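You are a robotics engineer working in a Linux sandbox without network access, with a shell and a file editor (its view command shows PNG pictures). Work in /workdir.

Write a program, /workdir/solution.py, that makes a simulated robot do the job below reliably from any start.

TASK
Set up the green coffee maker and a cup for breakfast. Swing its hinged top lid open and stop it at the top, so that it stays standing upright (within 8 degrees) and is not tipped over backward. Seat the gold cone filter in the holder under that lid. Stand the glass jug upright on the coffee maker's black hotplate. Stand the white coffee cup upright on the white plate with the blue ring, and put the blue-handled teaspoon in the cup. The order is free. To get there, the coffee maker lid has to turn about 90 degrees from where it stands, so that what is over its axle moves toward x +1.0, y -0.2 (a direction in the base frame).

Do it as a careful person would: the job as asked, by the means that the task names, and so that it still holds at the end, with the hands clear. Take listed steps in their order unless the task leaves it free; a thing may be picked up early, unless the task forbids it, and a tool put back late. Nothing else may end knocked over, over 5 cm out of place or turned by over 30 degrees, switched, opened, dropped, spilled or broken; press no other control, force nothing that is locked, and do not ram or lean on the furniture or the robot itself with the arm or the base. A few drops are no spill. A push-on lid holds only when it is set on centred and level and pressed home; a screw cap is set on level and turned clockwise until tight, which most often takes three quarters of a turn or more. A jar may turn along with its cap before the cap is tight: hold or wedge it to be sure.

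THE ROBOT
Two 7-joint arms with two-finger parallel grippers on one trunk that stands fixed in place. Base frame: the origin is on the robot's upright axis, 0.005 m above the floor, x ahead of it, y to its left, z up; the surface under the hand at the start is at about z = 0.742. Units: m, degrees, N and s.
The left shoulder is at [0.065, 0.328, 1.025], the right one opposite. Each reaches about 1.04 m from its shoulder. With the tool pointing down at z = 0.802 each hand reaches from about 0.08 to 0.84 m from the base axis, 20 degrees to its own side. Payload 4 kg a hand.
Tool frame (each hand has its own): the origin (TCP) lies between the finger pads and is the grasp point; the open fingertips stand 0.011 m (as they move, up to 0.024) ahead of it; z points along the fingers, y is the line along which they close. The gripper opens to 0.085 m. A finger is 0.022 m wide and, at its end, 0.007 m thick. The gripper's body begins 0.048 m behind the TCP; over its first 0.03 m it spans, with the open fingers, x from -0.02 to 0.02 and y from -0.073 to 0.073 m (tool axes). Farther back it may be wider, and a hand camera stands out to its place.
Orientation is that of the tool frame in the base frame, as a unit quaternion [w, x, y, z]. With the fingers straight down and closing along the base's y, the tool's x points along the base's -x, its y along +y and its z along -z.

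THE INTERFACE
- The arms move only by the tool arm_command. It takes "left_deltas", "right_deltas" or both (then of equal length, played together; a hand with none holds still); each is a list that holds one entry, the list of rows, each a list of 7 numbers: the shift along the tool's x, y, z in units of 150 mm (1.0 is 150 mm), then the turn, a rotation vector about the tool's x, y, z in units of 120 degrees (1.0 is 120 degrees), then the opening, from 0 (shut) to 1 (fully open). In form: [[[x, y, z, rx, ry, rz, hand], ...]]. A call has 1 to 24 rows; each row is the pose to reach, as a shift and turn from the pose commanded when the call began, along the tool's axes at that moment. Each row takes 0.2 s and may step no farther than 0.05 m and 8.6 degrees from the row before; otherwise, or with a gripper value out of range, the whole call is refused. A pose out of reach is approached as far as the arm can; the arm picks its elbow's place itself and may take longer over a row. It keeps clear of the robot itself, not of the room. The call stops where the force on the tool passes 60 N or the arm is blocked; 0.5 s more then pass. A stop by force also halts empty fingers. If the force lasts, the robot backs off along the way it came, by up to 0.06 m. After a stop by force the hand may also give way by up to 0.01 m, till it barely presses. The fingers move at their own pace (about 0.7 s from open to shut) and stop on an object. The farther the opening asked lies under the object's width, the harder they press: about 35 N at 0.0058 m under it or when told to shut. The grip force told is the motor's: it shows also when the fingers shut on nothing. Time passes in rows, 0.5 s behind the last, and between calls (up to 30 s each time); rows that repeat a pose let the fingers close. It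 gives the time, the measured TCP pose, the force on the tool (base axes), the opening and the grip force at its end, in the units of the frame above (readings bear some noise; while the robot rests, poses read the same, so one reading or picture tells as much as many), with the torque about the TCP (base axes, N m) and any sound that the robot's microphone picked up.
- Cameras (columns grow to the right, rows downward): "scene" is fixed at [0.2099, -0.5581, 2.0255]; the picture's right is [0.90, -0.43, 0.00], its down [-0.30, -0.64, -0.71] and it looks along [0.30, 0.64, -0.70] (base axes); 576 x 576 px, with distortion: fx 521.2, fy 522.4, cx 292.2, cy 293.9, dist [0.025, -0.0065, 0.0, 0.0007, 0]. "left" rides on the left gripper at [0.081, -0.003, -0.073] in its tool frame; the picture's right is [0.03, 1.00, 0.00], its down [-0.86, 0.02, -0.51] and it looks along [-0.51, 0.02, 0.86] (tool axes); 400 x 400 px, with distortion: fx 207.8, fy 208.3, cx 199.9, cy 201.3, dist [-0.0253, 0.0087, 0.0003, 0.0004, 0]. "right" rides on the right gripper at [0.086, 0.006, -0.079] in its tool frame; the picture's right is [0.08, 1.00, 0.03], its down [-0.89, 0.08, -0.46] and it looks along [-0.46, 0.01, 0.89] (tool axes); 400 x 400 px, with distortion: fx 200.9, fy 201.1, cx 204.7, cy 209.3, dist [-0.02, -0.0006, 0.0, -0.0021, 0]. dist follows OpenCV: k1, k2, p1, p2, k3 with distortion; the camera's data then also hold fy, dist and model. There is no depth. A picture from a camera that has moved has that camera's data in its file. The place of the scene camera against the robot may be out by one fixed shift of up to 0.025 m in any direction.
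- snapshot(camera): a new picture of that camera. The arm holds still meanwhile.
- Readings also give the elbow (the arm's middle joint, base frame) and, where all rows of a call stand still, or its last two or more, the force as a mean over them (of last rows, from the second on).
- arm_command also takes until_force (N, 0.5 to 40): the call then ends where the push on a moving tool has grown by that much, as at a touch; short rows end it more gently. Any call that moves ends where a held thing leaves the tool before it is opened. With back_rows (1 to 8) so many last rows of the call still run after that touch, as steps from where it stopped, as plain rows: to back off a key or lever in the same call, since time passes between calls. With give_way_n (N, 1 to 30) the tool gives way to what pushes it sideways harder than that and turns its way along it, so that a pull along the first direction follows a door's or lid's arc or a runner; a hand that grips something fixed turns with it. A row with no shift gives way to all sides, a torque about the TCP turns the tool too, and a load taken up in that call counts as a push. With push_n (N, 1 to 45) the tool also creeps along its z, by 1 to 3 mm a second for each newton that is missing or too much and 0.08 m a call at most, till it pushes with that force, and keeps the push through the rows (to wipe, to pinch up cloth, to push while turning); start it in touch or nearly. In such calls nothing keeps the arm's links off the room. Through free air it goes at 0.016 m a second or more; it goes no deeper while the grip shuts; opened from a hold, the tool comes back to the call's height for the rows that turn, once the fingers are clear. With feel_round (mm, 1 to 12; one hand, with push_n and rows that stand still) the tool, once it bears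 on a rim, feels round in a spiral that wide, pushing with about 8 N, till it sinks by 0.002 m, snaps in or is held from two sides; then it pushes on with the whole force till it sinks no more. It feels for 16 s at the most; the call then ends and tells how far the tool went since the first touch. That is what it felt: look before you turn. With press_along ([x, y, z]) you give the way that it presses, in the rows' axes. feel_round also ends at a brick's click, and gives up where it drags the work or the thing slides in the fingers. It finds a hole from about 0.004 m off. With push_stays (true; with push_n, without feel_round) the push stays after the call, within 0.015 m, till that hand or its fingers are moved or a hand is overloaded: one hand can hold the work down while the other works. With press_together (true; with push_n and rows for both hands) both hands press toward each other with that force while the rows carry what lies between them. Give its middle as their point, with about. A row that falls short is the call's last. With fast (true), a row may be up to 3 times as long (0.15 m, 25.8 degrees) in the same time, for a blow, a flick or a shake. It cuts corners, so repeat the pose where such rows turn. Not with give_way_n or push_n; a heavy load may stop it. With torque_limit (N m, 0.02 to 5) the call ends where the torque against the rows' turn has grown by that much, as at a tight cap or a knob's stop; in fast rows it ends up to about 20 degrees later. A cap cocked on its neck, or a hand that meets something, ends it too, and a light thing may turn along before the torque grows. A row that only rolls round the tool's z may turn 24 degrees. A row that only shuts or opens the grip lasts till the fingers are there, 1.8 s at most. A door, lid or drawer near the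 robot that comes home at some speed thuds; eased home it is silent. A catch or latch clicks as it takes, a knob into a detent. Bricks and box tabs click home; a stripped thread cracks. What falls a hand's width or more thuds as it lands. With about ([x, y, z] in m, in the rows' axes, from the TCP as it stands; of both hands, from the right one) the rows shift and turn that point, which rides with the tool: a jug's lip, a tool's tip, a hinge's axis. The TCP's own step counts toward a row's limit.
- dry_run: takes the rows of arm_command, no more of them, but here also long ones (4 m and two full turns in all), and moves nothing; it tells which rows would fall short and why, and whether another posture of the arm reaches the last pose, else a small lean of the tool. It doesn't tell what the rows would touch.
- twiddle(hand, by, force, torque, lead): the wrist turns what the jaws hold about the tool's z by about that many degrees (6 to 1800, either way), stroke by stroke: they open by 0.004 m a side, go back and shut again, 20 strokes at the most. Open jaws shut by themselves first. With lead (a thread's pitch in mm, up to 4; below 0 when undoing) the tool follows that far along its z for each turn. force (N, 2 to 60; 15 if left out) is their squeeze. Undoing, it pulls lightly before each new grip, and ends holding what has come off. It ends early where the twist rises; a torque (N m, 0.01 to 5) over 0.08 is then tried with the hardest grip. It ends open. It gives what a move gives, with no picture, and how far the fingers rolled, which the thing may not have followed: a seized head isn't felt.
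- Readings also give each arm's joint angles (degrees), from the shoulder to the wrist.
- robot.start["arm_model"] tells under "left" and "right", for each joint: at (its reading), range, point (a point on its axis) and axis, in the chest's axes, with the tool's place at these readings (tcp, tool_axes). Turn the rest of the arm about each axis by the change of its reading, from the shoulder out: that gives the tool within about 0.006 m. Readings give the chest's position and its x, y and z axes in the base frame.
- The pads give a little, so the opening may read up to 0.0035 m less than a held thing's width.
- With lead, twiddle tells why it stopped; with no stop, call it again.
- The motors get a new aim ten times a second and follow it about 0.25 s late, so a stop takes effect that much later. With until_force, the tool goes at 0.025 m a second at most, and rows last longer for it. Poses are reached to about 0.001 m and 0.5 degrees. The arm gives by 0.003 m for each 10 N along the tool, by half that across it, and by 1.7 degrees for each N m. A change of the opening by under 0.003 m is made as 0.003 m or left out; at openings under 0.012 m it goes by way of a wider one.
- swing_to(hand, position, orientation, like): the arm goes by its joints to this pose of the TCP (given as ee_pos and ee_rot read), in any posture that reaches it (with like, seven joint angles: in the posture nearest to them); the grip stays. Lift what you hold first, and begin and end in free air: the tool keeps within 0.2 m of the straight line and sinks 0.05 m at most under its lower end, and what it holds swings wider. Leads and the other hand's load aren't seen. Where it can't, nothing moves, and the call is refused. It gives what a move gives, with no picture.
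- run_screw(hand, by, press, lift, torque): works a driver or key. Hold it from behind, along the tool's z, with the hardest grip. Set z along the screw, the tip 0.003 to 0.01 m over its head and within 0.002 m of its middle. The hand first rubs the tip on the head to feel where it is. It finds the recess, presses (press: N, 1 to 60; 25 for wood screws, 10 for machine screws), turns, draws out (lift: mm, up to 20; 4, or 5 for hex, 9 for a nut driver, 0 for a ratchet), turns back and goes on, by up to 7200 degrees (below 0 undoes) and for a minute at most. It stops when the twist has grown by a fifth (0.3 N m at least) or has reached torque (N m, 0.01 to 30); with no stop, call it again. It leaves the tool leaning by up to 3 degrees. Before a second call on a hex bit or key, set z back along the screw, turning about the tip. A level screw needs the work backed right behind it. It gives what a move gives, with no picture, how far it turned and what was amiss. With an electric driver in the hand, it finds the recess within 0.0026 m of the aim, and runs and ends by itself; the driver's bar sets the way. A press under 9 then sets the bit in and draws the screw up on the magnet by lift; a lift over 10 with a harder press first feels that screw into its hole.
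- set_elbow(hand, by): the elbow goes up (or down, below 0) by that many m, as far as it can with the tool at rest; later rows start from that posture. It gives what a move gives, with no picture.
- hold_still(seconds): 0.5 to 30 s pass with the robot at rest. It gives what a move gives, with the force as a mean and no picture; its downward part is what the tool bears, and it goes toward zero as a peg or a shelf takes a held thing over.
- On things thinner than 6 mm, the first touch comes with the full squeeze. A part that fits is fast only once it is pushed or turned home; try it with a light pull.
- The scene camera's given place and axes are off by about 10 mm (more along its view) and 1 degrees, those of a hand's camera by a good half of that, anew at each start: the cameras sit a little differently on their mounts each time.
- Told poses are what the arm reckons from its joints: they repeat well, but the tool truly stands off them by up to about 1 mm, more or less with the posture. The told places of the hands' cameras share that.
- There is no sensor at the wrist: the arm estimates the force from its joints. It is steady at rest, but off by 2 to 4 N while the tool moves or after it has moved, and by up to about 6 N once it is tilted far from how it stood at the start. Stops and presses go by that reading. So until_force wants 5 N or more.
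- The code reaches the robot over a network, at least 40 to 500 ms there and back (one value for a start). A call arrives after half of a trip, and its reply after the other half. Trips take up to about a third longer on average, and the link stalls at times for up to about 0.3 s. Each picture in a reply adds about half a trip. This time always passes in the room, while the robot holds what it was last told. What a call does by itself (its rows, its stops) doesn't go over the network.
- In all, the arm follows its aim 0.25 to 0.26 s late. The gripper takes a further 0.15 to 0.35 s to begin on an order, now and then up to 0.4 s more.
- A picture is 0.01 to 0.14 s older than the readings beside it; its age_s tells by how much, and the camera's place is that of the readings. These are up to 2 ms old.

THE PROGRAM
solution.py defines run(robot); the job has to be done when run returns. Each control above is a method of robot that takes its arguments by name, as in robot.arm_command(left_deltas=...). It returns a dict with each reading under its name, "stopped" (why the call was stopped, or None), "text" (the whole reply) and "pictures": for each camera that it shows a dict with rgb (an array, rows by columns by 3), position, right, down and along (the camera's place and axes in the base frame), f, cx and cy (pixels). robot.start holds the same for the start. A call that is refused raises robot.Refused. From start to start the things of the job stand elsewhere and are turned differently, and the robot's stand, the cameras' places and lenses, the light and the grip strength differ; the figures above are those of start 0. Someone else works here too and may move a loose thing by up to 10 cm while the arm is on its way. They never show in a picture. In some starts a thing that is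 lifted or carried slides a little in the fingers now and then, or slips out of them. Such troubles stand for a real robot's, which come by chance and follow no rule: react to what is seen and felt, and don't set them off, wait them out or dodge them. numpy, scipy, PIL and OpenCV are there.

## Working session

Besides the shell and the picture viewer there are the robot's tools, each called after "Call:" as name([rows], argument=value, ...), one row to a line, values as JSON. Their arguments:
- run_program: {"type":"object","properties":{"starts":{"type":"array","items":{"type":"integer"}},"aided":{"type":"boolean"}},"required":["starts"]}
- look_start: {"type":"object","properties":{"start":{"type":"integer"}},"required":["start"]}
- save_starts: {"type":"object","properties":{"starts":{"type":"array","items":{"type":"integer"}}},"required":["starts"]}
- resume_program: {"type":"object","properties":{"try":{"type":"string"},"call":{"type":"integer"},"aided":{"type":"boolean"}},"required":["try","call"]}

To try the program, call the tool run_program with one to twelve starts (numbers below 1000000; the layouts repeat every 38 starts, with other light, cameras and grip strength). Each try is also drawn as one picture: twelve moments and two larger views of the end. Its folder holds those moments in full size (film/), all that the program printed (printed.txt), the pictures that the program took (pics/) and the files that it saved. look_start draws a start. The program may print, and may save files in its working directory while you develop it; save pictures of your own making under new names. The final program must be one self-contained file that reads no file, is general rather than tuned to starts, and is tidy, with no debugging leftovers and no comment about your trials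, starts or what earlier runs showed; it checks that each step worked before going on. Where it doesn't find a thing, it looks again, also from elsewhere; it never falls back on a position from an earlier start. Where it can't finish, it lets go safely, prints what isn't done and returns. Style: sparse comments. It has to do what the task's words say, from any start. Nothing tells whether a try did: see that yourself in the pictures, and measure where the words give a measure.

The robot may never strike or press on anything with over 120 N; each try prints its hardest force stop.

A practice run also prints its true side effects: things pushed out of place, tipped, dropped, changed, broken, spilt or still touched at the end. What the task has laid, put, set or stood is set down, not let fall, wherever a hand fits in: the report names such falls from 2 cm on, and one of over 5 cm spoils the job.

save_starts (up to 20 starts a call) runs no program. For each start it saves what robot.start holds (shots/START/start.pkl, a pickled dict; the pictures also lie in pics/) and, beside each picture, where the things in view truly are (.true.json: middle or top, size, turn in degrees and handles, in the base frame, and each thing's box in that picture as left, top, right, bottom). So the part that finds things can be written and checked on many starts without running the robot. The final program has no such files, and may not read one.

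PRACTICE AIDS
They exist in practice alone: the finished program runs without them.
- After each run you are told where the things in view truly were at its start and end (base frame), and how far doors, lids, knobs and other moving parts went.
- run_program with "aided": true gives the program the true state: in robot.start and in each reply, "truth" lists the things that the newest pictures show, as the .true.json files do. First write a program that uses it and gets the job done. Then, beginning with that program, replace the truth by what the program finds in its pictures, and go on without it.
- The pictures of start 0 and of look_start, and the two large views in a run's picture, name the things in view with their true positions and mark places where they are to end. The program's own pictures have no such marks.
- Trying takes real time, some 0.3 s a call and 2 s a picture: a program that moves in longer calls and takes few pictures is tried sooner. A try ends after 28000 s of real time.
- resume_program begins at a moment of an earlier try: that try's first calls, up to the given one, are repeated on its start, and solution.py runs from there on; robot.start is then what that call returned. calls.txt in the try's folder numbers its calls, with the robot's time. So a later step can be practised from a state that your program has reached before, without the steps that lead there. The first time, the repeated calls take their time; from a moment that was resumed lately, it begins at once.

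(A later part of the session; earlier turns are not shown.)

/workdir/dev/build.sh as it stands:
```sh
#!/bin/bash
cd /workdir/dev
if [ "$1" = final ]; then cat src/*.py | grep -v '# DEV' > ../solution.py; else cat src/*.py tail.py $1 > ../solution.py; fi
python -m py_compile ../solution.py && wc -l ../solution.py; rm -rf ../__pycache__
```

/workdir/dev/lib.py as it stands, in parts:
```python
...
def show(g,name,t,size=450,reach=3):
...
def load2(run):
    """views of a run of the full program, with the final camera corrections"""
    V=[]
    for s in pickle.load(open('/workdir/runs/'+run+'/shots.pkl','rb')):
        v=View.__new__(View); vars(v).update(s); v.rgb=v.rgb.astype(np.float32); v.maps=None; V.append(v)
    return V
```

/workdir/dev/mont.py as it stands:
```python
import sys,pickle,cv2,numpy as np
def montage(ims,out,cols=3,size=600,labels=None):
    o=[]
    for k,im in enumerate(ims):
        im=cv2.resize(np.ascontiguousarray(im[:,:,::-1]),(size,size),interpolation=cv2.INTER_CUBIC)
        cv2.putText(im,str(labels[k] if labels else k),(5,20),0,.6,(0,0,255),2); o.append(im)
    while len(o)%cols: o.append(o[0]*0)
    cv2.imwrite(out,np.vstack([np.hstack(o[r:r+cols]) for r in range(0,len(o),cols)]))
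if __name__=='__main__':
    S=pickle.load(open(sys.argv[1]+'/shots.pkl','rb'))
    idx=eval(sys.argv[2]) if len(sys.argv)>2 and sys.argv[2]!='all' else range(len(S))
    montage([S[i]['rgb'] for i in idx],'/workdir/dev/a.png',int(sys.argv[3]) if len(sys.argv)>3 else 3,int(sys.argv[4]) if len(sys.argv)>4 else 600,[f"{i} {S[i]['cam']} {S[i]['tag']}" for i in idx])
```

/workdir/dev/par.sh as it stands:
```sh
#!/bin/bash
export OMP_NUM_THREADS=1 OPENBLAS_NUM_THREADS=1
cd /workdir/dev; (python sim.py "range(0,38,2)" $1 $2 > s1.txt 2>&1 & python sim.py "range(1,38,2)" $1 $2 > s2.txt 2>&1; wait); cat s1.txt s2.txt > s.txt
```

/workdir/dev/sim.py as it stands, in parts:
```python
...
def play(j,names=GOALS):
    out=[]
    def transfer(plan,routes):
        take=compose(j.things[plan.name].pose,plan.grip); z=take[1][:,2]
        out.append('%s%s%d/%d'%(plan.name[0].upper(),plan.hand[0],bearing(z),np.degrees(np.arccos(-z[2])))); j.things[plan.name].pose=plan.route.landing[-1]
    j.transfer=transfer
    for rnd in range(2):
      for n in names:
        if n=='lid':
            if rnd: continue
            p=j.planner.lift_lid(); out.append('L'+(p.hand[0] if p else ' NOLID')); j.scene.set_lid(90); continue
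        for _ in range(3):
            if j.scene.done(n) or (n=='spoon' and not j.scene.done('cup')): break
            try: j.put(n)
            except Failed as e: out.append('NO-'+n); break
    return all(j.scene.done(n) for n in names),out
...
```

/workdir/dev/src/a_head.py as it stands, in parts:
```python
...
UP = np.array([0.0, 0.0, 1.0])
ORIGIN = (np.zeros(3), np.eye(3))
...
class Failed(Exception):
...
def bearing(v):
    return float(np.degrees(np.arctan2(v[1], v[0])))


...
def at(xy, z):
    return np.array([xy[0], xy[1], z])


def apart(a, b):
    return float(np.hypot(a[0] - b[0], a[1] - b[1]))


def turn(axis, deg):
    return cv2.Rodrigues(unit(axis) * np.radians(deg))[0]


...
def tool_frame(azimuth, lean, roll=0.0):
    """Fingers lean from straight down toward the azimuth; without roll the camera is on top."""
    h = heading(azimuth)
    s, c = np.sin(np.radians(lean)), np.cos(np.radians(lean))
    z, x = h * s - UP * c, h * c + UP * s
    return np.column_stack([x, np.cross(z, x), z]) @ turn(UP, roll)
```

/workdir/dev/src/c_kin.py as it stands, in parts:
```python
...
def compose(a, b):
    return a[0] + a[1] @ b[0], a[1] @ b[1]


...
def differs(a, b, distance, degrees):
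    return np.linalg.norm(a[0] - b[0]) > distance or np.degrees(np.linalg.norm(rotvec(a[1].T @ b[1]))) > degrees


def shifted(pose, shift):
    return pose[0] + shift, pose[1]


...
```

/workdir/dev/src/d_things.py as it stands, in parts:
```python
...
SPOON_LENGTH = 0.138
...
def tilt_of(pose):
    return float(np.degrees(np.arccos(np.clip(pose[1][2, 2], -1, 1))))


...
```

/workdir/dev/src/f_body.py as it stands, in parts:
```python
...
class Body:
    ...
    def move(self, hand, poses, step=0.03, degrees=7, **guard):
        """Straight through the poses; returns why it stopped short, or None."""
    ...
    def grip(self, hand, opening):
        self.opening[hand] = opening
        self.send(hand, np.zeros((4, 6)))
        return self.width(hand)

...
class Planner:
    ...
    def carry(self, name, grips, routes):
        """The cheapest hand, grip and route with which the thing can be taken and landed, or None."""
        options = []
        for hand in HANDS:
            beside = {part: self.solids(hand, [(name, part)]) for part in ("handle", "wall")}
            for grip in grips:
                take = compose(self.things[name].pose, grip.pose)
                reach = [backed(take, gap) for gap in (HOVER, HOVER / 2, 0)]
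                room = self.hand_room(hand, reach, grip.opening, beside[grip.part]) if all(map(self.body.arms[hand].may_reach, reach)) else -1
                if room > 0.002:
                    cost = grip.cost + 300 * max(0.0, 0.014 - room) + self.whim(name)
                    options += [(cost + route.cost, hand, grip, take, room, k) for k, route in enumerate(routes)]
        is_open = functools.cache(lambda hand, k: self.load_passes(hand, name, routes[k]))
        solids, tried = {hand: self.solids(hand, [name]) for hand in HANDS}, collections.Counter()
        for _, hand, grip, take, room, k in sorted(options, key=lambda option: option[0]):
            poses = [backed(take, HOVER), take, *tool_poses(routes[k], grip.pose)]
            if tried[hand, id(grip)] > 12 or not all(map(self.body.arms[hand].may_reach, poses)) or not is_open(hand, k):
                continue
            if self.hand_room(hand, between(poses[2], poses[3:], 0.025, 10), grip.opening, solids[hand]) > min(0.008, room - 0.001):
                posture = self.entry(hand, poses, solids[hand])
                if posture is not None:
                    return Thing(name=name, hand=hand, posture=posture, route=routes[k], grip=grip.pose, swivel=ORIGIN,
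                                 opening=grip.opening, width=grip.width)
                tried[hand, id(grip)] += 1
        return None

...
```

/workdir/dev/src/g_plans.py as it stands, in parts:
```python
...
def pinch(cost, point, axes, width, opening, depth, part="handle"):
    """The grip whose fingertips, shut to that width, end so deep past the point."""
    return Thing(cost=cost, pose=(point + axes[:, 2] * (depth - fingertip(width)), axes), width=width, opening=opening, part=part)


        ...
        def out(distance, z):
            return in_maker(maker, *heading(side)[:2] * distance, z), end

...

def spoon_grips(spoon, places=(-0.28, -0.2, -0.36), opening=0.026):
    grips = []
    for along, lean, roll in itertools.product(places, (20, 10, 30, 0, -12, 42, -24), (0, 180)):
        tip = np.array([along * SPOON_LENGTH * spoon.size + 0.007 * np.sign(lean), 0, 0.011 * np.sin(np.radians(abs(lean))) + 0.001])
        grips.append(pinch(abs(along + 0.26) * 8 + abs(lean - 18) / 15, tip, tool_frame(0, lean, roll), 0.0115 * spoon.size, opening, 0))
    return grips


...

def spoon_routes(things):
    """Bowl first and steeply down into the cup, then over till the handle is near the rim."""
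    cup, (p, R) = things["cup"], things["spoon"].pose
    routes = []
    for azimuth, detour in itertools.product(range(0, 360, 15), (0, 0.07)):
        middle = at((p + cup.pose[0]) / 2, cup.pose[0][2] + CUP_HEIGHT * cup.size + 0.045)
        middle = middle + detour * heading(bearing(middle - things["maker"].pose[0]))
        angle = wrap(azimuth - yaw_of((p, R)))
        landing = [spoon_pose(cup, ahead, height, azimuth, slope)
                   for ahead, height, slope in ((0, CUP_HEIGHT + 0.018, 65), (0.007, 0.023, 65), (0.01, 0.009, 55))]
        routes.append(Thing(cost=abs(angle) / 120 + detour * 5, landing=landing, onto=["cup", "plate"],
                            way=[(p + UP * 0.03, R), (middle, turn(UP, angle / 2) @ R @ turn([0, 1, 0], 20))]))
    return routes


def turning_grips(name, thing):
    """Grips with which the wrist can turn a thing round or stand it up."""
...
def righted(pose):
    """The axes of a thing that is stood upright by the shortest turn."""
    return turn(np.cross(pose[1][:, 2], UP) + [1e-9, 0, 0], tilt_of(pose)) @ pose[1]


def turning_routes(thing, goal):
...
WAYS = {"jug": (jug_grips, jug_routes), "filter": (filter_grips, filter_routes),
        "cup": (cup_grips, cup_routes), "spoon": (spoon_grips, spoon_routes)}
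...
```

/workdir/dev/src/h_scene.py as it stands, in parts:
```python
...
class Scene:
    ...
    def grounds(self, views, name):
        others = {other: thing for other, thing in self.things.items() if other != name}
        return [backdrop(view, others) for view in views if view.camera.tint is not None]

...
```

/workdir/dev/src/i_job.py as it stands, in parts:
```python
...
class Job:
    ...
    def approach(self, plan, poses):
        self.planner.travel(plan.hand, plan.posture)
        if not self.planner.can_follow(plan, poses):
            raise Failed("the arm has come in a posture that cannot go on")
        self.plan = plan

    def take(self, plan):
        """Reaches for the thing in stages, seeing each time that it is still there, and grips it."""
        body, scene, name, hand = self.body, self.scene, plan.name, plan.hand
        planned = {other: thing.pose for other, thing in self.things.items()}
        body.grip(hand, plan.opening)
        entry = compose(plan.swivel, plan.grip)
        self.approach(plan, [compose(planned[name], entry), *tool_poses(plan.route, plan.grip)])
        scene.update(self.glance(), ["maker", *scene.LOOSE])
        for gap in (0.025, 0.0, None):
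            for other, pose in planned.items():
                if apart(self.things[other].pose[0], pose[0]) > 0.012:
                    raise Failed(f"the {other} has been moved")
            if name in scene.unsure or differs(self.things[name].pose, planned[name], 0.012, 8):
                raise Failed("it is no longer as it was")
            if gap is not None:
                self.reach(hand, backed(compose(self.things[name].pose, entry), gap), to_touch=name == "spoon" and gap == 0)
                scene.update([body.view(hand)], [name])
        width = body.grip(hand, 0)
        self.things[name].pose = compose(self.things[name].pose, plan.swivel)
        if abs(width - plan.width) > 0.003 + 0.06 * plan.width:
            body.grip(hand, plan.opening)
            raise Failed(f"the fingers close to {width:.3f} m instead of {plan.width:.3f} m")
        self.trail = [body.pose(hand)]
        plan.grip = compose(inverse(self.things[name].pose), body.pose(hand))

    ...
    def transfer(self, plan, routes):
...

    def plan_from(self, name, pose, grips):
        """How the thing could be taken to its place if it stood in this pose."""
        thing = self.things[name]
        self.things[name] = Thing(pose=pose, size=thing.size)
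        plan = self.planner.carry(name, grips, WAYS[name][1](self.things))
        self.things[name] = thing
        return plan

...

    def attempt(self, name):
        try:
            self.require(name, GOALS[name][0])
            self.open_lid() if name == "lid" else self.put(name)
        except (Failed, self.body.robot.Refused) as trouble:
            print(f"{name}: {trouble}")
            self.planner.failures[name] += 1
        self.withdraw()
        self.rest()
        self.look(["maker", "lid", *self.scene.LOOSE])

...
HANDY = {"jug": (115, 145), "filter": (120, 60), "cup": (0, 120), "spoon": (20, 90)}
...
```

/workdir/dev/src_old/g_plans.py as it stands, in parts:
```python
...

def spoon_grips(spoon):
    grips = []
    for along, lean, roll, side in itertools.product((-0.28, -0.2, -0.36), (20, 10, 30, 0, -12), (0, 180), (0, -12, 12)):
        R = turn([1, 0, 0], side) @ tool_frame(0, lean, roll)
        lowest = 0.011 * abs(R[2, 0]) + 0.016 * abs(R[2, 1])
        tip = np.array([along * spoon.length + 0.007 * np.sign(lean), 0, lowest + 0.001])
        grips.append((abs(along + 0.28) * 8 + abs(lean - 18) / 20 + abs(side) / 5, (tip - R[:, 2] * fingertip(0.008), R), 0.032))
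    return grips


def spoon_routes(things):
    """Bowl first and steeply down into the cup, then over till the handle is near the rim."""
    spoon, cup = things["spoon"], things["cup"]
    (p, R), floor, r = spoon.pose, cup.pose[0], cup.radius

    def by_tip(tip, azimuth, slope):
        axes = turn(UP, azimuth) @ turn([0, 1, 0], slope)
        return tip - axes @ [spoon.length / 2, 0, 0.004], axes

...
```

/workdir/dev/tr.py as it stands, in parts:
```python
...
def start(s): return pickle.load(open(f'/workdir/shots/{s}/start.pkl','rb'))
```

View /workdir/dev/a.png

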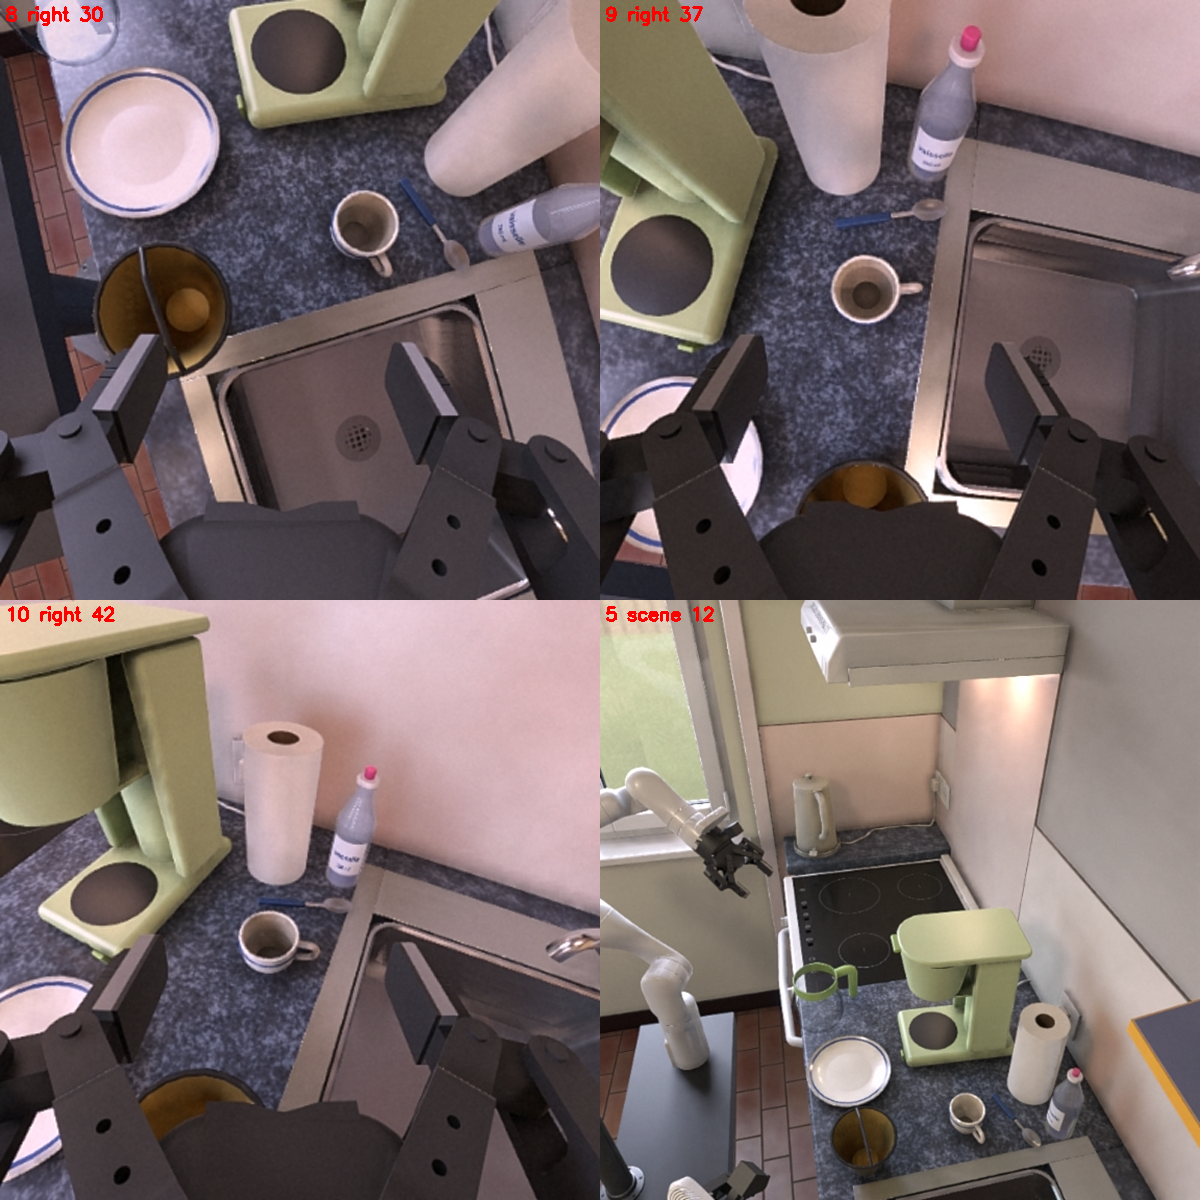

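```bash
cd /workdir/dev && cat > t11.py <<'E'
from lib import *
V=load2('013_start3')
ims=[]
for a in (57,84):
    vs=V[a:a+3]; th=vs[-1].things; s=Scene(); s.things=th; s.level=vs[-1].level
    G=s.grounds(vs,'cup')
    for g in G: ims.append(show(g,'cup',th['cup'],400))
montage(ims,'a.png',3,400)
E
python t11.py
```

```text
(no output)
```

View /workdir/dev/a.png

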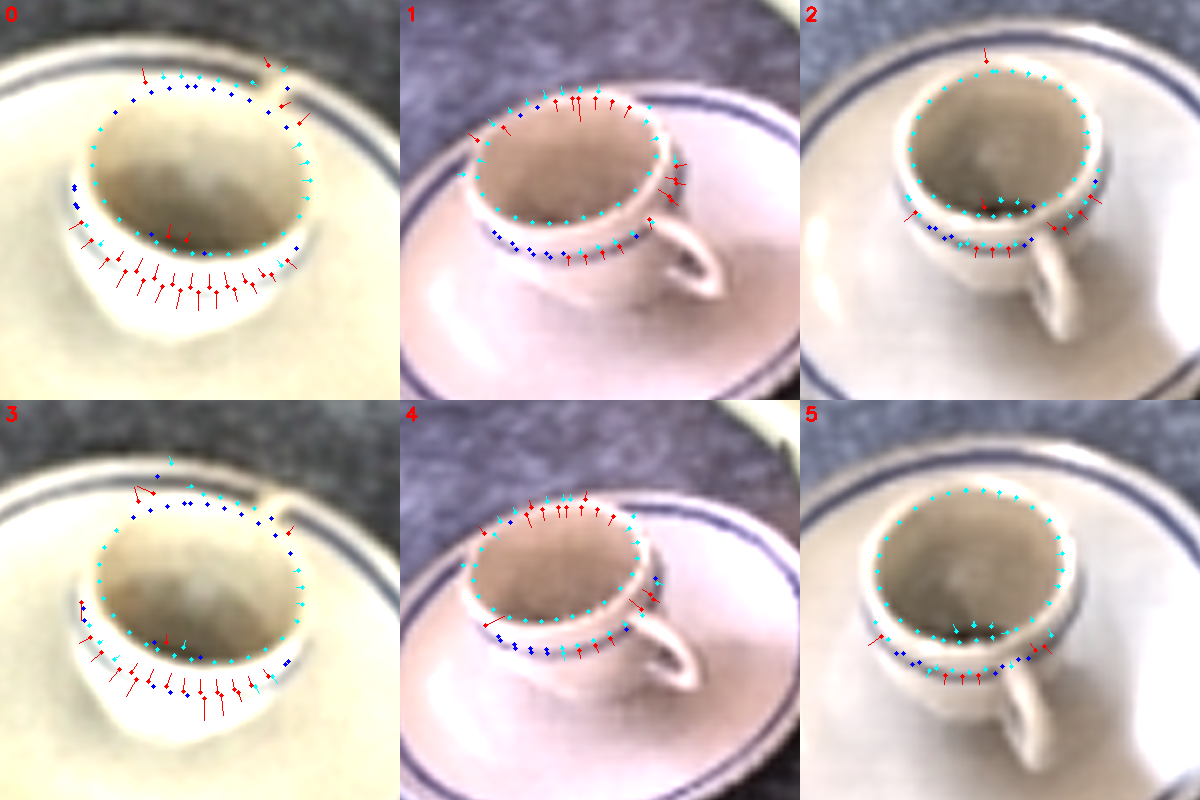

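```bash
cd /workdir/dev && cp -r src src_013 && python - <<'E'
import re
def sub(f,a,b):
    s=open('src/'+f).read(); assert s.count(a)==1,(f,a,s.count(a)); open('src/'+f,'w').write(s.replace(a,b))
s=open('src/g_plans.py').read()
a=s.index('def spoon_grips'); b=s.index('def spoon_routes')
s=s[:a]+'''def spoon_grips(spoon):
    grips = []
    for along, lean, roll in itertools.product((-0.28, -0.2, -0.36), (20, 10, 30, 0, -12, 42, -24), (0, 180)):
        tip = np.array([along * SPOON_LENGTH * spoon.size + 0.007 * np.sign(lean), 0, 0.011 * np.sin(np.radians(abs(lean))) + 0.001])
        grips.append(pinch(abs(along + 0.26) * 8 + abs(lean - 18) / 15, tip, tool_frame(0, lean, roll), 0.0115 * spoon.size, 0.026, 0))
    return grips


def pressing_grips(spoon):
    """The lower edge of the shut fingertips set on the spoon's handle."""
    grips = []
    for along, azimuth, lean in itertools.product((-0.22, -0.1, -0.35), range(0, 360, 20), (45, 30, 60)):
        axes, edge = tool_frame(azimuth, lean), spoon.size * np.array([along * SPOON_LENGTH, 0, 0.006])
        grips.append(pinch(abs(along + 0.22) * 8 + abs(lean - 45) / 15, edge + 0.011 * axes[:, 0], axes, 0, 0, 0))
    return grips


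'''+s[b:]
open('src/g_plans.py','w').write(s)
sub('f_body.py','''grip=grip.pose, swivel=ORIGIN,
                                 opening=grip.opening, width=grip.width)''','''grip=grip.pose, opening=grip.opening, width=grip.width)''')
sub('i_job.py','''        entry = compose(plan.swivel, plan.grip)
        self.approach(plan, [compose(planned[name], entry),''','''        self.approach(plan, [compose(planned[name], plan.grip),''')
sub('i_job.py','compose(self.things[name].pose, entry), gap)','compose(self.things[name].pose, plan.grip), gap)')
sub('i_job.py','''        self.things[name].pose = compose(self.things[name].pose, plan.swivel)
''','')
s=open('src/i_job.py').read()
a=s.index('    def plan_from'); b=s.index('    def attempt')
s=s[:a]+'''    def slide(self, plan):
        """Presses on a flat thing and draws it over the worktop."""
        self.take(plan)
        self.trail, pose, (start, end) = [], self.body.pose(plan.hand), plan.route.landing
        self.body.move(plan.hand, [pose] * 5 + [shifted(pose, end[0] - start[0])], 0.008, push_n=8, press_along=(-UP @ pose[1]).tolist())
        self.things[plan.name].pose = end

    def plan_from(self, name, pose):
        """How the thing could be taken to its place if it stood in this pose."""
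        thing, (grips, routes) = self.things[name], WAYS[name]
        self.things[name] = Thing(pose=pose, size=thing.size)
        plan = self.planner.carry(name, grips(thing), routes(self.things))
        self.things[name] = thing
        return plan

    def put(self, name):
        """Takes the thing to its place or, if no hand can from where it is, makes it handier."""
        pose = self.things[name].pose
        plan = (name == "spoon" or tilt_of(pose) < 20) and self.plan_from(name, pose)
        if plan:
            self.transfer(plan, lambda: WAYS[name][1](self.things))
        else:
            self.make_handy(name)

    def plan_shift(self, name, goal):
        thing = self.things[name]
        plan = self.planner.carry(name, turning_grips(name, thing), turning_routes(thing, goal))
        if not plan and name == "spoon" and not differs(goal, thing.pose, np.inf, 5):
            plan = self.planner.carry(name, pressing_grips(thing), [Thing(cost=0, way=[], landing=[thing.pose, goal], onto=[])])
        return plan

    def make_handy(self, name):
        """Stands the thing up, turns it or shifts it toward a place where something has safely stood."""
        thing = self.things[name]
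        here, own = at(thing.pose[0] + 0.04 * thing.pose[1][:, 2], self.scene.level), bearing(righted(thing.pose)[:, 0])
        places = [here] + [here + (spot - here) * far / max(apart(spot, here), far) for far in (0.05, 0.12) for spot in self.spots]
        goals = [(place, turn(UP, yaw)) for yaws in (HANDY[name], (own, own + 60, own - 60)) for place in places for yaw in yaws]
        choice = None
        for goal in goals:
            plan = differs(goal, thing.pose, 0.03, 15) and self.plan_shift(name, goal)
            if plan and self.plan_from(name, goal):
                choice = plan
                break
            choice = choice or plan
        if not choice:
            raise Failed("no hand can take it from where it is")
        if choice.width:
            self.transfer(choice, lambda: [choice.route])
        else:
            self.slide(choice)

'''+s[b:]
open('src/i_job.py','w').write(s)
s=open('sim.py').read()
s=s.replace("    j.transfer=transfer\n","    j.transfer=transfer; j.slide=lambda p:(out.append('slide'),transfer(p,None))\n")
open('sim.py','w').write(s)
E
time ./par.sh none,spoon 1; grep -c ok s.txt; grep "FAIL\|slide\|incompl\|Error" s.txt
```

```text
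76
4 spoon ok Jr63/59 Lr Fl-89/44 Cr29/25 slide Sl-34/45 Sr105/10 2s ([0.12, -0.22], 116)
24 none ok Jl-154/14 Jl-65/59 Lr Fl-7/44 Cl-32/25 slide Sl0/45 Sr121/11 2s None
28 none ok Jl177/14 Jl-65/68 Lr Fl0/0 Fl-60/44 Cl7/25 slide Sl-22/45 Sr0/0 3s None
3 none ok Jl-162/14 Jl-65/68 Lr Fl-86/44 Cl-29/25 slide Sl-9/45 Sr110/11 1s None
3 spoon ok Jl-162/14 Jl-65/68 Lr Fl-86/44 Cl-29/25 slide Sl4/45 Sr84/24 1s ([0.11, -0.19], -92)
11 none ok Jl-170/14 Jl-65/68 Lr Fl9/44 Cl-50/25 slide Sl9/45 Sr49/11 1s None
11 spoon ok Jl-170/14 Jl-65/68 Lr Fl9/44 Cl-50/25 slide Sl-21/45 Sr0/0 1s ([0.1, -0.21], -94)
35 none ok Jl-23/14 Jl-65/68 Lr Fl-83/44 Cl24/25 slide Sl-15/45 Sr85/24 1s None
35 spoon ok Jl-23/14 Jl-65/68 Lr Fl-83/44 Cl24/25 slide Sl-22/45 Sl-62/10 4s ([0.05, -0.25], -63)
real	0m42.239s
user	1m22.354s
sys	0m0.412s
```

```bash
cd /workdir/dev && ./build.sh
```

```text
1600 ../solution.py
```

Call:
run_program(starts=[3,24,49,66], aided=true)

```text
start 3: the program ran to its end; ended at 347 s after 205 calls; force stops 0; side effects: none; picture: runs/014_start3/film.png
truly, at the start (base frame, m): coffee maker lid middle [0.71, 0.128, 1.211], turned to -0.0 degrees (shut 0.0, open 100.0); coffee filter middle [0.454, -0.135, 0.952], turned -86.0 degrees; coffee jug middle [0.426, 0.259, 0.968], turned 18.0 degrees; coffee maker hotplate top [0.661, 0.13, 0.928], turned -93.0 degrees; coffee cup middle [0.673, -0.113, 0.927], turned -75.0 degrees; side plate middle [0.452, 0.071, 0.909], turned -97.0 degrees; teaspoon middle [0.773, -0.112, 0.902], turned -70.0 degrees; coffee cup1 top [0.669, -0.099, 0.902], turned -75.0 degrees; hob plus key middle [0.405, 0.448, 0.87], slid to -0.0 (shut 0.0, open 0.002); hob minus key middle [0.404, 0.498, 0.87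], slid to -0.0 (shut 0.0, open 0.002); small front ring key middle [0.403, 0.587, 0.87], slid to -0.0 (shut 0.0, open 0.002); coffee maker switch middle [0.578, 0.083, 0.914], turned to -10.0 degrees (shut -10.0, open 10.0); oven temperature dial middle [0.337, 0.483, 0.766], turned to 0.0 degrees (shut 0.0, open 300.0); large back ring key middle [0.402, 0.649, 0.87], slid to -0.0 (shut 0.0, open 0.002); coffee maker middle [0.709, 0.127, 1.051], turned -93.0 degrees
truly, at the end (base frame, m): coffee maker lid middle [0.842, 0.12, 1.342], turned to 89.9 degrees (shut 0.0, open 100.0); coffee filter middle [0.659, 0.132, 1.144], turned -45.0 degrees; coffee jug middle [0.642, 0.149, 0.998], turned 133.0 degrees; coffee maker hotplate top [0.661, 0.13, 0.928], turned -93.0 degrees; coffee cup middle [0.455, 0.056, 0.936], turned -76.0 degrees; side plate middle [0.452, 0.071, 0.909], turned -97.0 degrees; teaspoon middle [0.443, 0.1, 0.966], turned -68.0 degrees; coffee cup1 top [0.451, 0.07, 0.911], turned -76.0 degrees; hob plus key middle [0.405, 0.448, 0.87], slid to -0.0 (shut 0.0, open 0.002); hob minus key middle [0.404, 0.498, 0.87], slid to -0.0 (shut 0.0, open 0.002)
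truly, parts that move: coffee maker lid turns from 0 (shut) to 100 (open) degrees: -0 at the start, -0 to 89.9 on the way, 89.9 at the end; hob plus key slides from 0 (shut) to 2 (open) mm: -0 at the start, -0 to -0 on the way, -0 at the end; hob minus key slides from 0 (shut) to 2 (open) mm: -0 at the start, -0 to -0 on the way, -0 at the end; small front ring key slides from 0 (shut) to 2 (open) mm: -0 at the start, -0 to -0 on the way, -0 at the end; coffee maker switch turns from -10 (shut) to 10 (open) degrees: -10 at the start, -10 to -10 on the way, -10 at the end; oven temperature dial turns from 0 (shut) to 300 (open) degrees: 0 at the start, 0 to 0 on the way, 0 at the end; large back ring key slides from 0 (shut) to 2 (open) mm: -0 at the start, -0 to -0 on the way, -0 at the end; tap spout turns from -20 (shut) to 75 (open) degrees: 0 at the start, 0 to 0 on the way, 0 at the end
346 All done.

start 24: the program ran to its end; ended at 385 s after 237 calls; force stops 0; side effects: none; picture: runs/014_start24/film.png
truly, at the start (base frame, m): coffee maker lid middle [0.693, 0.053, 1.21], turned to -0.0 degrees (shut 0.0, open 100.0); coffee filter middle [0.402, -0.192, 0.951], turned 173.0 degrees; coffee jug middle [0.415, 0.189, 0.966], turned 26.0 degrees; coffee maker hotplate top [0.644, 0.057, 0.927], turned -96.0 degrees; coffee cup middle [0.615, -0.104, 0.926], turned -47.0 degrees; side plate middle [0.441, -0.006, 0.908], turned -90.0 degrees; teaspoon middle [0.712, -0.121, 0.901], turned -59.0 degrees; coffee cup1 top [0.605, -0.094, 0.901], turned -47.0 degrees; hob plus key middle [0.4, 0.384, 0.869], slid to -0.0 (shut 0.0, open 0.002); hob minus key middle [0.402, 0.434, 0.869], slid to -0.0 (shut 0.0, open 0.002);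 small front ring key middle [0.404, 0.523, 0.869], slid to -0.0 (shut 0.0, open 0.002); large back ring key middle [0.405, 0.585, 0.869], slid to -0.0 (shut 0.0, open 0.002); oven temperature dial middle [0.334, 0.422, 0.765], turned to 0.0 degrees (shut 0.0, open 300.0); small back ring key middle [0.407, 0.647, 0.869], slid to -0.0 (shut 0.0, open 0.002); coffee maker switch middle [0.559, 0.013, 0.912], turned to -10.0 degrees (shut -10.0, open 10.0); timer plus key middle [0.344, 0.574, 0.749], slid to -0.0 (shut 0.0, open 0.003)
truly, at the end (base frame, m): coffee maker lid middle [0.825, 0.04, 1.341], turned to 89.6 degrees (shut 0.0, open 100.0); coffee filter middle [0.647, 0.057, 1.143], turned 165.0 degrees; coffee jug middle [0.633, 0.081, 0.997], turned 114.0 degrees; coffee maker hotplate top [0.644, 0.057, 0.927], turned -96.0 degrees; coffee cup middle [0.451, -0.017, 0.935], turned -43.0 degrees; side plate middle [0.441, -0.006, 0.908], turned -90.0 degrees; teaspoon middle [0.422, 0.019, 0.966], turned -62.0 degrees; coffee cup1 top [0.44, -0.007, 0.91], turned -43.0 degrees; hob plus key middle [0.4, 0.384, 0.869], slid to -0.0 (shut 0.0, open 0.002); hob minus key middle [0.402, 0.434, 0.869], slid to -0.0 (shut 0.0, open 0.002); small front ring key middle [0.404, 0.523, 0.869], slid to -0.0 (shut 0.0, open 0.002)
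truly, parts that move: coffee maker lid turns from 0 (shut) to 100 (open) degrees: -0 at the start, -0 to 89.6 on the way, 89.6 at the end; hob plus key slides from 0 (shut) to 2 (open) mm: -0 at the start, -0 to -0 on the way, -0 at the end; hob minus key slides from 0 (shut) to 2 (open) mm: -0 at the start, -0 to -0 on the way, -0 at the end; small front ring key slides from 0 (shut) to 2 (open) mm: -0 at the start, -0 to -0 on the way, -0 at the end; large back ring key slides from 0 (shut) to 2 (open) mm: -0 at the start, -0 to -0 on the way, -0 at the end; oven temperature dial turns from 0 (shut) to 300 (open) degrees: 0 at the start, 0 to 0 on the way, 0 at the end; small back ring key slides from 0 (shut) to 2 (open) mm: -0 at the start, -0 to -0 on the way, -0 at the end; coffee maker switch turns from -10 (shut) to 10 (open) degrees: -10 at the start, -10 to -10 on the way, -10 at the end
199 filter: it has slipped out of the fingers
301 spoon: no free way for the left arm
307 spoon: no free way for the left arm
384 All done.

start 49: the program ran to its end; ended at 387 s after 235 calls; force stops 0; side effects: none; picture: runs/014_start49/film.png
truly, at the start (base frame, m): coffee maker lid middle [0.678, 0.021, 1.214], turned to -0.0 degrees (shut 0.0, open 100.0); coffee filter middle [0.396, -0.201, 0.955], turned 9.0 degrees; coffee jug middle [0.442, 0.163, 0.971], turned 10.0 degrees; coffee maker hotplate top [0.629, 0.027, 0.931], turned -98.0 degrees; coffee cup middle [0.595, -0.231, 0.929], turned -80.0 degrees; side plate middle [0.428, -0.031, 0.912], turned -110.0 degrees; teaspoon middle [0.703, -0.163, 0.905], turned -130.0 degrees; coffee cup1 top [0.592, -0.217, 0.905], turned -80.0 degrees; hob plus key middle [0.398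, 0.363, 0.873], slid to -0.0 (shut 0.0, open 0.002); hob minus key middle [0.401, 0.413, 0.873], slid to -0.0 (shut 0.0, open 0.002); small front ring key middle [0.407, 0.502, 0.873], slid to -0.0 (shut 0.0, open 0.002); large back ring key middle [0.411, 0.564, 0.873], slid to -0.0 (shut 0.0, open 0.002); oven temperature dial middle [0.333, 0.404, 0.769], turned to 0.0 degrees (shut 0.0, open 300.0); small back ring key middle [0.415, 0.626, 0.873], slid to -0.0 (shut 0.0, open 0.002); washing-up liquid cap middle [0.767, -0.247, 1.083], turned -106.0 degrees; coffee maker switch middle [0.543, -0.013, 0.917], turned to -10.0 degrees (shut -10.0, open 10.0)
truly, at the end (base frame, m): coffee maker lid middle [0.809, 0.003, 1.345], turned to 89.7 degrees (shut 0.0, open 100.0); coffee filter middle [0.628, 0.028, 1.147], turned -15.0 degrees; coffee jug middle [0.615, 0.048, 1.001], turned 128.0 degrees; coffee maker hotplate top [0.629, 0.027, 0.931], turned -98.0 degrees; coffee cup middle [0.428, -0.042, 0.937], turned -82.0 degrees; side plate middle [0.428, -0.031, 0.912], turned -110.0 degrees; teaspoon middle [0.427, 0.001, 0.966], turned -100.0 degrees; coffee cup1 top [0.427, -0.028, 0.914], turned -82.0 degrees; hob plus key middle [0.398, 0.363, 0.873], slid to -0.0 (shut 0.0, open 0.002); hob minus key middle [0.401, 0.413, 0.873], slid to -0.0 (shut 0.0, open 0.002)
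truly, parts that move: coffee maker lid turns from 0 (shut) to 100 (open) degrees: -0 at the start, -0 to 89.7 on the way, 89.7 at the end; hob plus key slides from 0 (shut) to 2 (open) mm: -0 at the start, -0 to -0 on the way, -0 at the end; hob minus key slides from 0 (shut) to 2 (open) mm: -0 at the start, -0 to -0 on the way, -0 at the end; small front ring key slides from 0 (shut) to 2 (open) mm: -0 at the start, -0 to -0 on the way, -0 at the end; large back ring key slides from 0 (shut) to 2 (open) mm: -0 at the start, -0 to -0 on the way, -0 at the end; oven temperature dial turns from 0 (shut) to 300 (open) degrees: 0 at the start, 0 to 0 on the way, 0 at the end; small back ring key slides from 0 (shut) to 2 (open) mm: -0 at the start, -0 to -0 on the way, -0 at the end; coffee maker switch turns from -10 (shut) to 10 (open) degrees: -10 at the start, -10 to -10 on the way, -10 at the end
290 spoon: it has slipped out of the fingers
329 spoon: it has slipped out of the fingers
387 All done.

start 66: the program ran to its end; ended at 391 s after 246 calls; force stops 0; side effects: none; picture: runs/014_start66/film.png
truly, at the start (base frame, m): coffee maker lid middle [0.664, 0.071, 1.214], turned to -0.0 degrees (shut 0.0, open 100.0); coffee filter middle [0.405, -0.162, 0.954], turned 15.0 degrees; coffee jug middle [0.437, 0.235, 0.97], turned -3.0 degrees; coffee maker hotplate top [0.616, 0.079, 0.93], turned -100.0 degrees; coffee cup middle [0.555, -0.097, 0.928], turned 7.0 degrees; side plate middle [0.402, 0.027, 0.911], turned -87.0 degrees; teaspoon middle [0.713, -0.15, 0.904], turned -102.0 degrees; coffee cup1 top [0.541, -0.099, 0.904], turned 7.0 degrees; hob plus key middle [0.396, 0.422, 0.873], slid to -0.0 (shut 0.0,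 open 0.002); hob minus key middle [0.4, 0.472, 0.873], slid to -0.0 (shut 0.0, open 0.002); small front ring key middle [0.409, 0.561, 0.873], slid to -0.0 (shut 0.0, open 0.002); oven temperature dial middle [0.332, 0.465, 0.768], turned to 0.0 degrees (shut 0.0, open 300.0); large back ring key middle [0.415, 0.622, 0.873], slid to -0.0 (shut 0.0, open 0.002); tap spout middle [0.674, -0.538, 0.993], turned to 0.0 degrees (shut -20.0, open 75.0); coffee maker switch middle [0.528, 0.041, 0.916], turned to -10.0 degrees (shut -10.0, open 10.0); coffee maker middle [0.664, 0.071, 1.053], turned -100.0 degrees
truly, at the end (base frame, m): coffee maker lid middle [0.795, 0.049, 1.344], turned to 89.6 degrees (shut 0.0, open 100.0); coffee filter middle [0.615, 0.079, 1.146], turned 135.0 degrees; coffee jug middle [0.6, 0.099, 1.0], turned 127.0 degrees; coffee maker hotplate top [0.616, 0.079, 0.93], turned -100.0 degrees; coffee cup middle [0.415, 0.029, 0.937], turned 9.0 degrees; side plate middle [0.402, 0.027, 0.911], turned -87.0 degrees; teaspoon middle [0.401, 0.056, 0.966], turned -81.0 degrees; coffee cup1 top [0.402, 0.027, 0.913], turned 9.0 degrees; hob plus key middle [0.396, 0.422, 0.873], slid to -0.0 (shut 0.0, open 0.002); hob minus key middle [0.4, 0.472, 0.873], slid to -0.0 (shut 0.0, open 0.002)
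truly, parts that move: coffee maker lid turns from 0 (shut) to 100 (open) degrees: -0 at the start, -0 to 89.6 on the way, 89.6 at the end; hob plus key slides from 0 (shut) to 2 (open) mm: -0 at the start, -0 to -0 on the way, -0 at the end; hob minus key slides from 0 (shut) to 2 (open) mm: -0 at the start, -0 to -0 on the way, -0 at the end; small front ring key slides from 0 (shut) to 2 (open) mm: -0 at the start, -0 to -0 on the way, -0 at the end; oven temperature dial turns from 0 (shut) to 300 (open) degrees: 0 at the start, 0 to 0 on the way, 0 at the end; large back ring key slides from 0 (shut) to 2 (open) mm: -0 at the start, -0 to -0 on the way, -0 at the end; tap spout turns from -20 (shut) to 75 (open) degrees: 0 at the start, 0 to 0 on the way, 0 at the end; coffee maker switch turns from -10 (shut) to 10 (open) degrees: -10 at the start, -10 to -10 on the way, -10 at the end
68 jug: the jug has been moved
88 jug: it is no longer as it was
391 All done.
```

```bash
cd /workdir/dev && echo 3; awk '$1>265 && $1<312' ../runs/014_start3/log.txt | grep -v "None" | cut -c1-170; echo 24; awk '$1>190 && $1<225 || $1>295 && $1<345' ../runs/014_start24/log.txt | grep -v None | cut -c1-170; echo 49;  awk '$1>270' ../runs/014_start49/log.txt | grep -v None| cut -c1-170
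```

```text
3
 266.6    TRUE coffee cup [0.455, 0.056, 0.936] -76.0 0 0.907
 266.6 see 57-59 mak 0.65 e1 pla 0.89 e0 jug 0.70 e2 fil 0.77 e1 cup 0.52 e1 spo 0.74 e1 0.9s
 266.6 plan spoon ('right', 0, [-5.0, 36.0, -28.0, 93.0, 17.0, 11.0, 3.0]) 0.1s
 266.6 plan spoon ('right', 0, [-5.0, 36.0, -28.0, 93.0, 17.0, 11.0, 3.0]) 0.1s
 266.6 plan spoon ('right', 0, [-5.0, 36.0, -28.0, 93.0, 17.0, 11.0, 3.0]) 0.1s
 266.6 plan spoon ('right', 0, [-5.0, 36.0, -28.0, 93.0, 17.0, 11.0, 3.0]) 0.1s
 266.6 plan spoon ('right', 0.1, [19.0, 59.0, -15.0, 24.0, 1.0, 97.0, -96.0]) 0.1s
 270.5  grip r 0 0.0 
 279.1 see 60-62 mak 0.64 e1 pla 0.93 e1 jug 0.61 e2 fil 0.76 e1 cup 0.54 e1 spo 0.78 e0 0.9s
 283.0  move r [0.7382, -0.0962, 0.9468] off 0.6 F [-2.9, 1.3, -1.6] w 0.0 7  
 283.0 see 63-63 spo 0.67 e0 0.0s
 285.6  move r [0.7535, -0.0886, 0.9311] off 8.1 F [-0.8, 1.4, -0.6] w 0.0 7  the force on the tool changed by as muc 
 286.4  move r [0.7527, -0.0894, 0.9321] off 1.9 F [-1.8, 1.1, -1.1] w 0.0   
 286.4 see 64-64 spo 0.51 e0 0.1s
 288.3  grip r 0 0.0 
 293.1  move r [0.6521, -0.0305, 0.9311] off 4.3 F [1.1, -0.3, 5.5] w 0.0   
 294.8  move r [0.6083, -0.0529, 0.9686] off 8.2 F [-1.5, 0.2, -1.5] w 0.0   
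 300.0    TRUE teaspoon [0.66, -0.058, 0.902] -70.0 0 0.898
 300.0 see 65-67 mak 0.63 e1 pla 0.89 e0 jug 0.70 e2 fil 0.77 e1 cup 0.58 e1 spo 0.80 e2 0.4s
 300.0 plan spoon ('right', 0.0, [28.0, 57.0, 4.0, 26.0, -3.0, 98.0, -96.0]) 0.1s
 303.0  grip r 0.026 0.0259 
 311.9 see 68-70 mak 0.68 e1 pla 0.89 e1 jug 0.54 e2 fil 0.67 e2 cup 0.41 e2 spo 0.86 e1 1.5s
24
 191.3  move l [0.3784, -0.1894, 1.0243] off 1.0 F [-0.5, 2.1, 1.5] w 0.0403 7  
 191.3 see 41-41 fil 0.90 e1 0.0s
 193.1  move l [0.3958, -0.1921, 1.0073] off 0.7 F [-0.3, 1.4, 1.2] w 0.0399 7  
 193.1 see 42-42 fil 0.90 e1 0.0s
 195.3  grip l 0 0.0061 
 196.7  move l [0.3965, -0.1906, 1.0883] off 49.6 F [0.5, 1.9, 0.2] w 0.0   the held thing left the tool; the comma 
 198.7  grip l 0.04 0.0399 
 198.7 !! filter: it has slipped out of the fingers
 200.3  move l [0.3519, -0.1845, 1.1356] off 0.7 F [1.6, 1.4, -1.2] w 0.0399   
 211.9    TRUE coffee filter [0.422, -0.199, 0.951] 172.0 0 0.897
 211.9 see 43-45 mak 0.68 e1 pla 0.91 e1 jug 0.64 e2 fil 0.73 e1 cup 0.73 e1 spo 0.71 e2 0.5s
 211.9 plan filter ('left', np.float64(0.0), [53.0, 36.0, -43.0, 82.0, 70.0, 77.0, -102.0]) 0.2s
 214.5  grip l 0.04 0.0399 
 296.5    TRUE coffee cup [0.451, -0.017, 0.935] -43.0 0 0.906
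 296.5 see 65-67 mak 0.68 e1 pla 0.91 e1 jug 0.63 e2 fil 0.54 e2 cup 0.61 e1 spo 0.74 e2 0.8s
 296.5 plan spoon ('left', 0, [59.0, 43.0, 18.0, 76.0, 36.0, 37.0, -74.0]) 0.1s
 296.5 plan spoon ('right', 0.0, [13.0, 56.0, -13.0, 30.0, -1.0, 97.0, -81.0]) 0.1s
 301.0  grip l 0 0.0 
 301.0 !! spoon: no free way for the left arm
 301.0 see 68-70 mak 0.68 e1 pla 0.91 e1 jug 0.66 e2 fil 0.55 e1 cup 0.58 e1 spo 0.72 e3 0.8s
 301.0 plan spoon ('left', 0, [59.0, 43.0, 18.0, 75.0, 36.0, 37.0, -74.0]) 0.1s
 301.0 plan spoon ('right', 0.0, [13.0, 56.0, -13.0, 30.0, -1.0, 97.0, -81.0]) 0.1s
 306.9  grip l 0 0.0 
 306.9 !! spoon: no free way for the left arm
 306.9 see 71-73 mak 0.69 e1 pla 0.91 e1 jug 0.66 e2 fil 0.55 e2 cup 0.60 e1 spo 0.72 e2 0.9s
 306.9 plan spoon ('right', 0, [-33.0, 51.0, -61.0, 87.0, 13.0, 32.0, 47.0]) 0.1s
 306.9 plan spoon ('right', 0.1, [9.0, 61.0, -12.0, 23.0, -13.0, 103.0, -77.0]) 0.1s
 312.9  grip r 0 0.0 
 320.3 see 74-76 mak 0.60 e1 pla 0.91 e1 jug 0.60 e2 fil 0.53 e2 cup 0.63 e1 spo 0.82 e2 0.8s
 323.8  move r [0.6841, -0.1192, 0.9461] off 0.7 F [1.0, -1.4, 0.6] w 0.0 7  
 323.8 see 77-77 spo 0.76 e3 0.0s
 326.1  move r [0.6924, -0.1061, 0.9296] off 8.1 F [1.2, -2.1, 4.1] w 0.0 7  the force on the tool changed by as muc 
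 327.0  move r [0.6909, -0.1066, 0.9316] off 1.7 F [1.1, -0.8, 1.3] w 0.0   
 327.0 see 78-78 spo 0.74 e3 0.0s
 328.6  grip r 0 0.0 
 331.6  move r [0.647, -0.0872, 0.9294] off 2.9 F [4.3, -0.9, 6.9] w 0.0   
 333.2  move r [0.6224, -0.1268, 0.9716] off 3.5 F [2.9, -1.8, 1.4] w 0.0   
 339.1    TRUE teaspoon [0.666, -0.102, 0.901] -56.0 0 0.897
 339.1 see 79-81 mak 0.70 e1 pla 0.91 e1 jug 0.65 e2 fil 0.51 e1 cup 0.58 e1 spo 0.79 e3 0.8s
 339.1 plan spoon ('right', 0.0, [13.0, 57.0, -14.0, 28.0, -0.0, 99.0, -77.0]) 0.1s
 342.3  grip r 0.026 0.0258 
49
 277.4 see 60-62 mak 0.67 e3 pla 0.90 e2 jug 0.53 e5 fil 0.74 e3 cup 0.50 e3 spo 0.78 e3 1.5s
 281.6  move r [0.7166, -0.1421, 0.9527] off 0.8 F [0.0, -0.3, 0.2] w 0.026 7  
 281.6 see 63-63 spo 0.63 e2 0.0s
 283.7  move r [0.7211, -0.1395, 0.9263] off 3.5 F [-0.5, -1.2, 3.2] w 0.026 7  
 284.5  move r [0.7212, -0.1395, 0.9263] off 2.5 F [0.1, -0.8, 1.6] w 0.026   
 284.5 see 64-64 spo 0.70 e3 0.0s
 286.6  grip r 0 0.0109 
 287.6  move r [0.7211, -0.1402, 0.9551] off 1.7 F [0.7, -0.4, -1.3] w 0.0048   
 289.6  grip r 0.026 0.026 
 289.6 !! spoon: it has slipped out of the fingers
 291.2  move r [0.7126, -0.1504, 1.0193] off 0.5 F [0.6, 0.4, -0.9] w 0.026   
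 302.5    TRUE teaspoon [0.707, -0.163, 0.905] -117.0 0 0.901
 302.5 see 65-67 mak 0.71 e3 pla 0.85 e2 jug 0.64 e4 fil 0.70 e3 cup 0.48 e3 spo 0.75 e2 1.0s
 302.5 plan spoon ('right', 0.1, [18.0, 50.0, 21.0, 41.0, -26.0, 85.0, -121.0]) 0.0s
 305.3  grip r 0.026 0.026 
 314.9 see 68-70 mak 0.69 e3 pla 0.90 e2 jug 0.57 e5 fil 0.71 e4 cup 0.51 e3 spo 0.80 e3 1.0s
 318.6  move r [0.7158, -0.1397, 0.9525] off 0.8 F [0.5, -0.1, -0.6] w 0.026 7  
 318.6 see 71-71 spo 0.73 e4 0.0s
 321.5  move r [0.7171, -0.1338, 0.9265] off 3.7 F [0.6, 0.7, 2.0] w 0.026 7  the force on the tool changed by as muc 
 322.3  move r [0.7173, -0.1343, 0.9285] off 0.7 F [1.2, 0.0, 0.3] w 0.026   
 322.3 see 72-72 spo 0.64 e4 0.0s
 324.4  grip r 0 0.0109 
 325.4  move r [0.7174, -0.136, 0.9583] off 0.4 F [1.2, -0.4, -1.2] w 0.0109   
 327.1  move r [0.6364, -0.1026, 1.0074] off 79.9 F [0.6, -0.3, -1.3] w 0.0   the held thing left the tool; the comma 
 329.1  grip r 0.026 0.026 
 329.1 !! spoon: it has slipped out of the fingers
 330.7  move r [0.6263, -0.126, 1.067] off 0.6 F [1.0, -0.6, -0.8] w 0.026   
 340.4    TRUE teaspoon [0.669, -0.13, 0.905] -97.0 0 0.901
 340.4 see 73-75 mak 0.70 e3 pla 0.86 e2 jug 0.65 e3 fil 0.71 e3 cup 0.52 e3 spo 0.66 e2 1.5s
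 340.4 plan spoon ('right', 0.0, [19.0, 47.0, 13.0, 46.0, -21.0, 84.0, -105.0]) 0.3s
 344.0  grip r 0.026 0.026 
 353.3 see 76-78 mak 0.70 e3 pla 0.87 e2 jug 0.52 e5 fil 0.71 e3 cup 0.51 e4 spo 0.80 e3 1.5s
 357.4  move r [0.67, -0.1044, 0.9531] off 0.6 F [2.0, 0.7, 0.5] w 0.026 7  
 357.4 see 79-79 spo 0.77 e3 0.0s
 359.6  move r [0.6701, -0.1003, 0.9266] off 3.8 F [0.6, -0.2, 3.7] w 0.026 7  
 360.3  move r [0.6701, -0.1003, 0.9266] off 2.5 F [0.3, 0.9, 1.8] w 0.026   
 360.3 see 80-80 spo 0.81 e2 0.0s
 362.9  grip r 0 0.0109 
 363.8  move r [0.67, -0.1005, 0.9557] off 1.4 F [1.0, 0.8, -2.4] w 0.0109   
 366.0  move r [0.5474, -0.0601, 1.0449] off 0.2 F [0.4, -1.8, -0.8] w 0.0109   
 368.0  move r [0.4253, -0.0057, 1.0794] off 0.3 F [2.1, -2.5, -0.8] w 0.0109   
 368.0    TRUE teaspoon [0.427, 0.001, 1.044] -87.0 65 0.981
 368.0 see 81-83 mak 0.69 e3 pla 0.88 e2 jug 0.58 e2 fil 0.73 e3 cup 0.66 e3 0.3s
 368.0 held spoon sup 0.52 mm 0.3 deg 0.6 e 2 > 2
 369.5  move r [0.4252, -0.0085, 1.0794] off 0.5 F [2.0, -1.8, -0.4] w 0.0109   
 372.3  move r [0.426, -0.0153, 1.0288] off 0.4 F [0.7, -0.7, -0.8] w 0.0109 8  
 374.5  move r [0.4263, -0.0023, 1.0108] off 0.8 F [1.2, -2.0, -1.1] w 0.0109 6  
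 376.1  move r [0.4251, -0.0018, 1.0066] off 2.4 F [2.0, -1.6, -0.7] w 0.0109 6  the force on the tool changed by as muc 
 377.9  grip r 0.026 0.0255 
 379.4  move r [0.426, -0.0619, 1.0321] off 0.5 F [1.6, -0.7, -1.6] w 0.0255   
 386.9    TRUE teaspoon [0.427, 0.001, 0.966] -100.0 49 0.913
 386.9 see 84-86 mak 0.72 e3 pla 0.85 e2 jug 0.64 e3 fil 0.72 e3 cup 0.37 e4 spo 0.74 e3 t49 0.9s
 386.9 !! All done.
```

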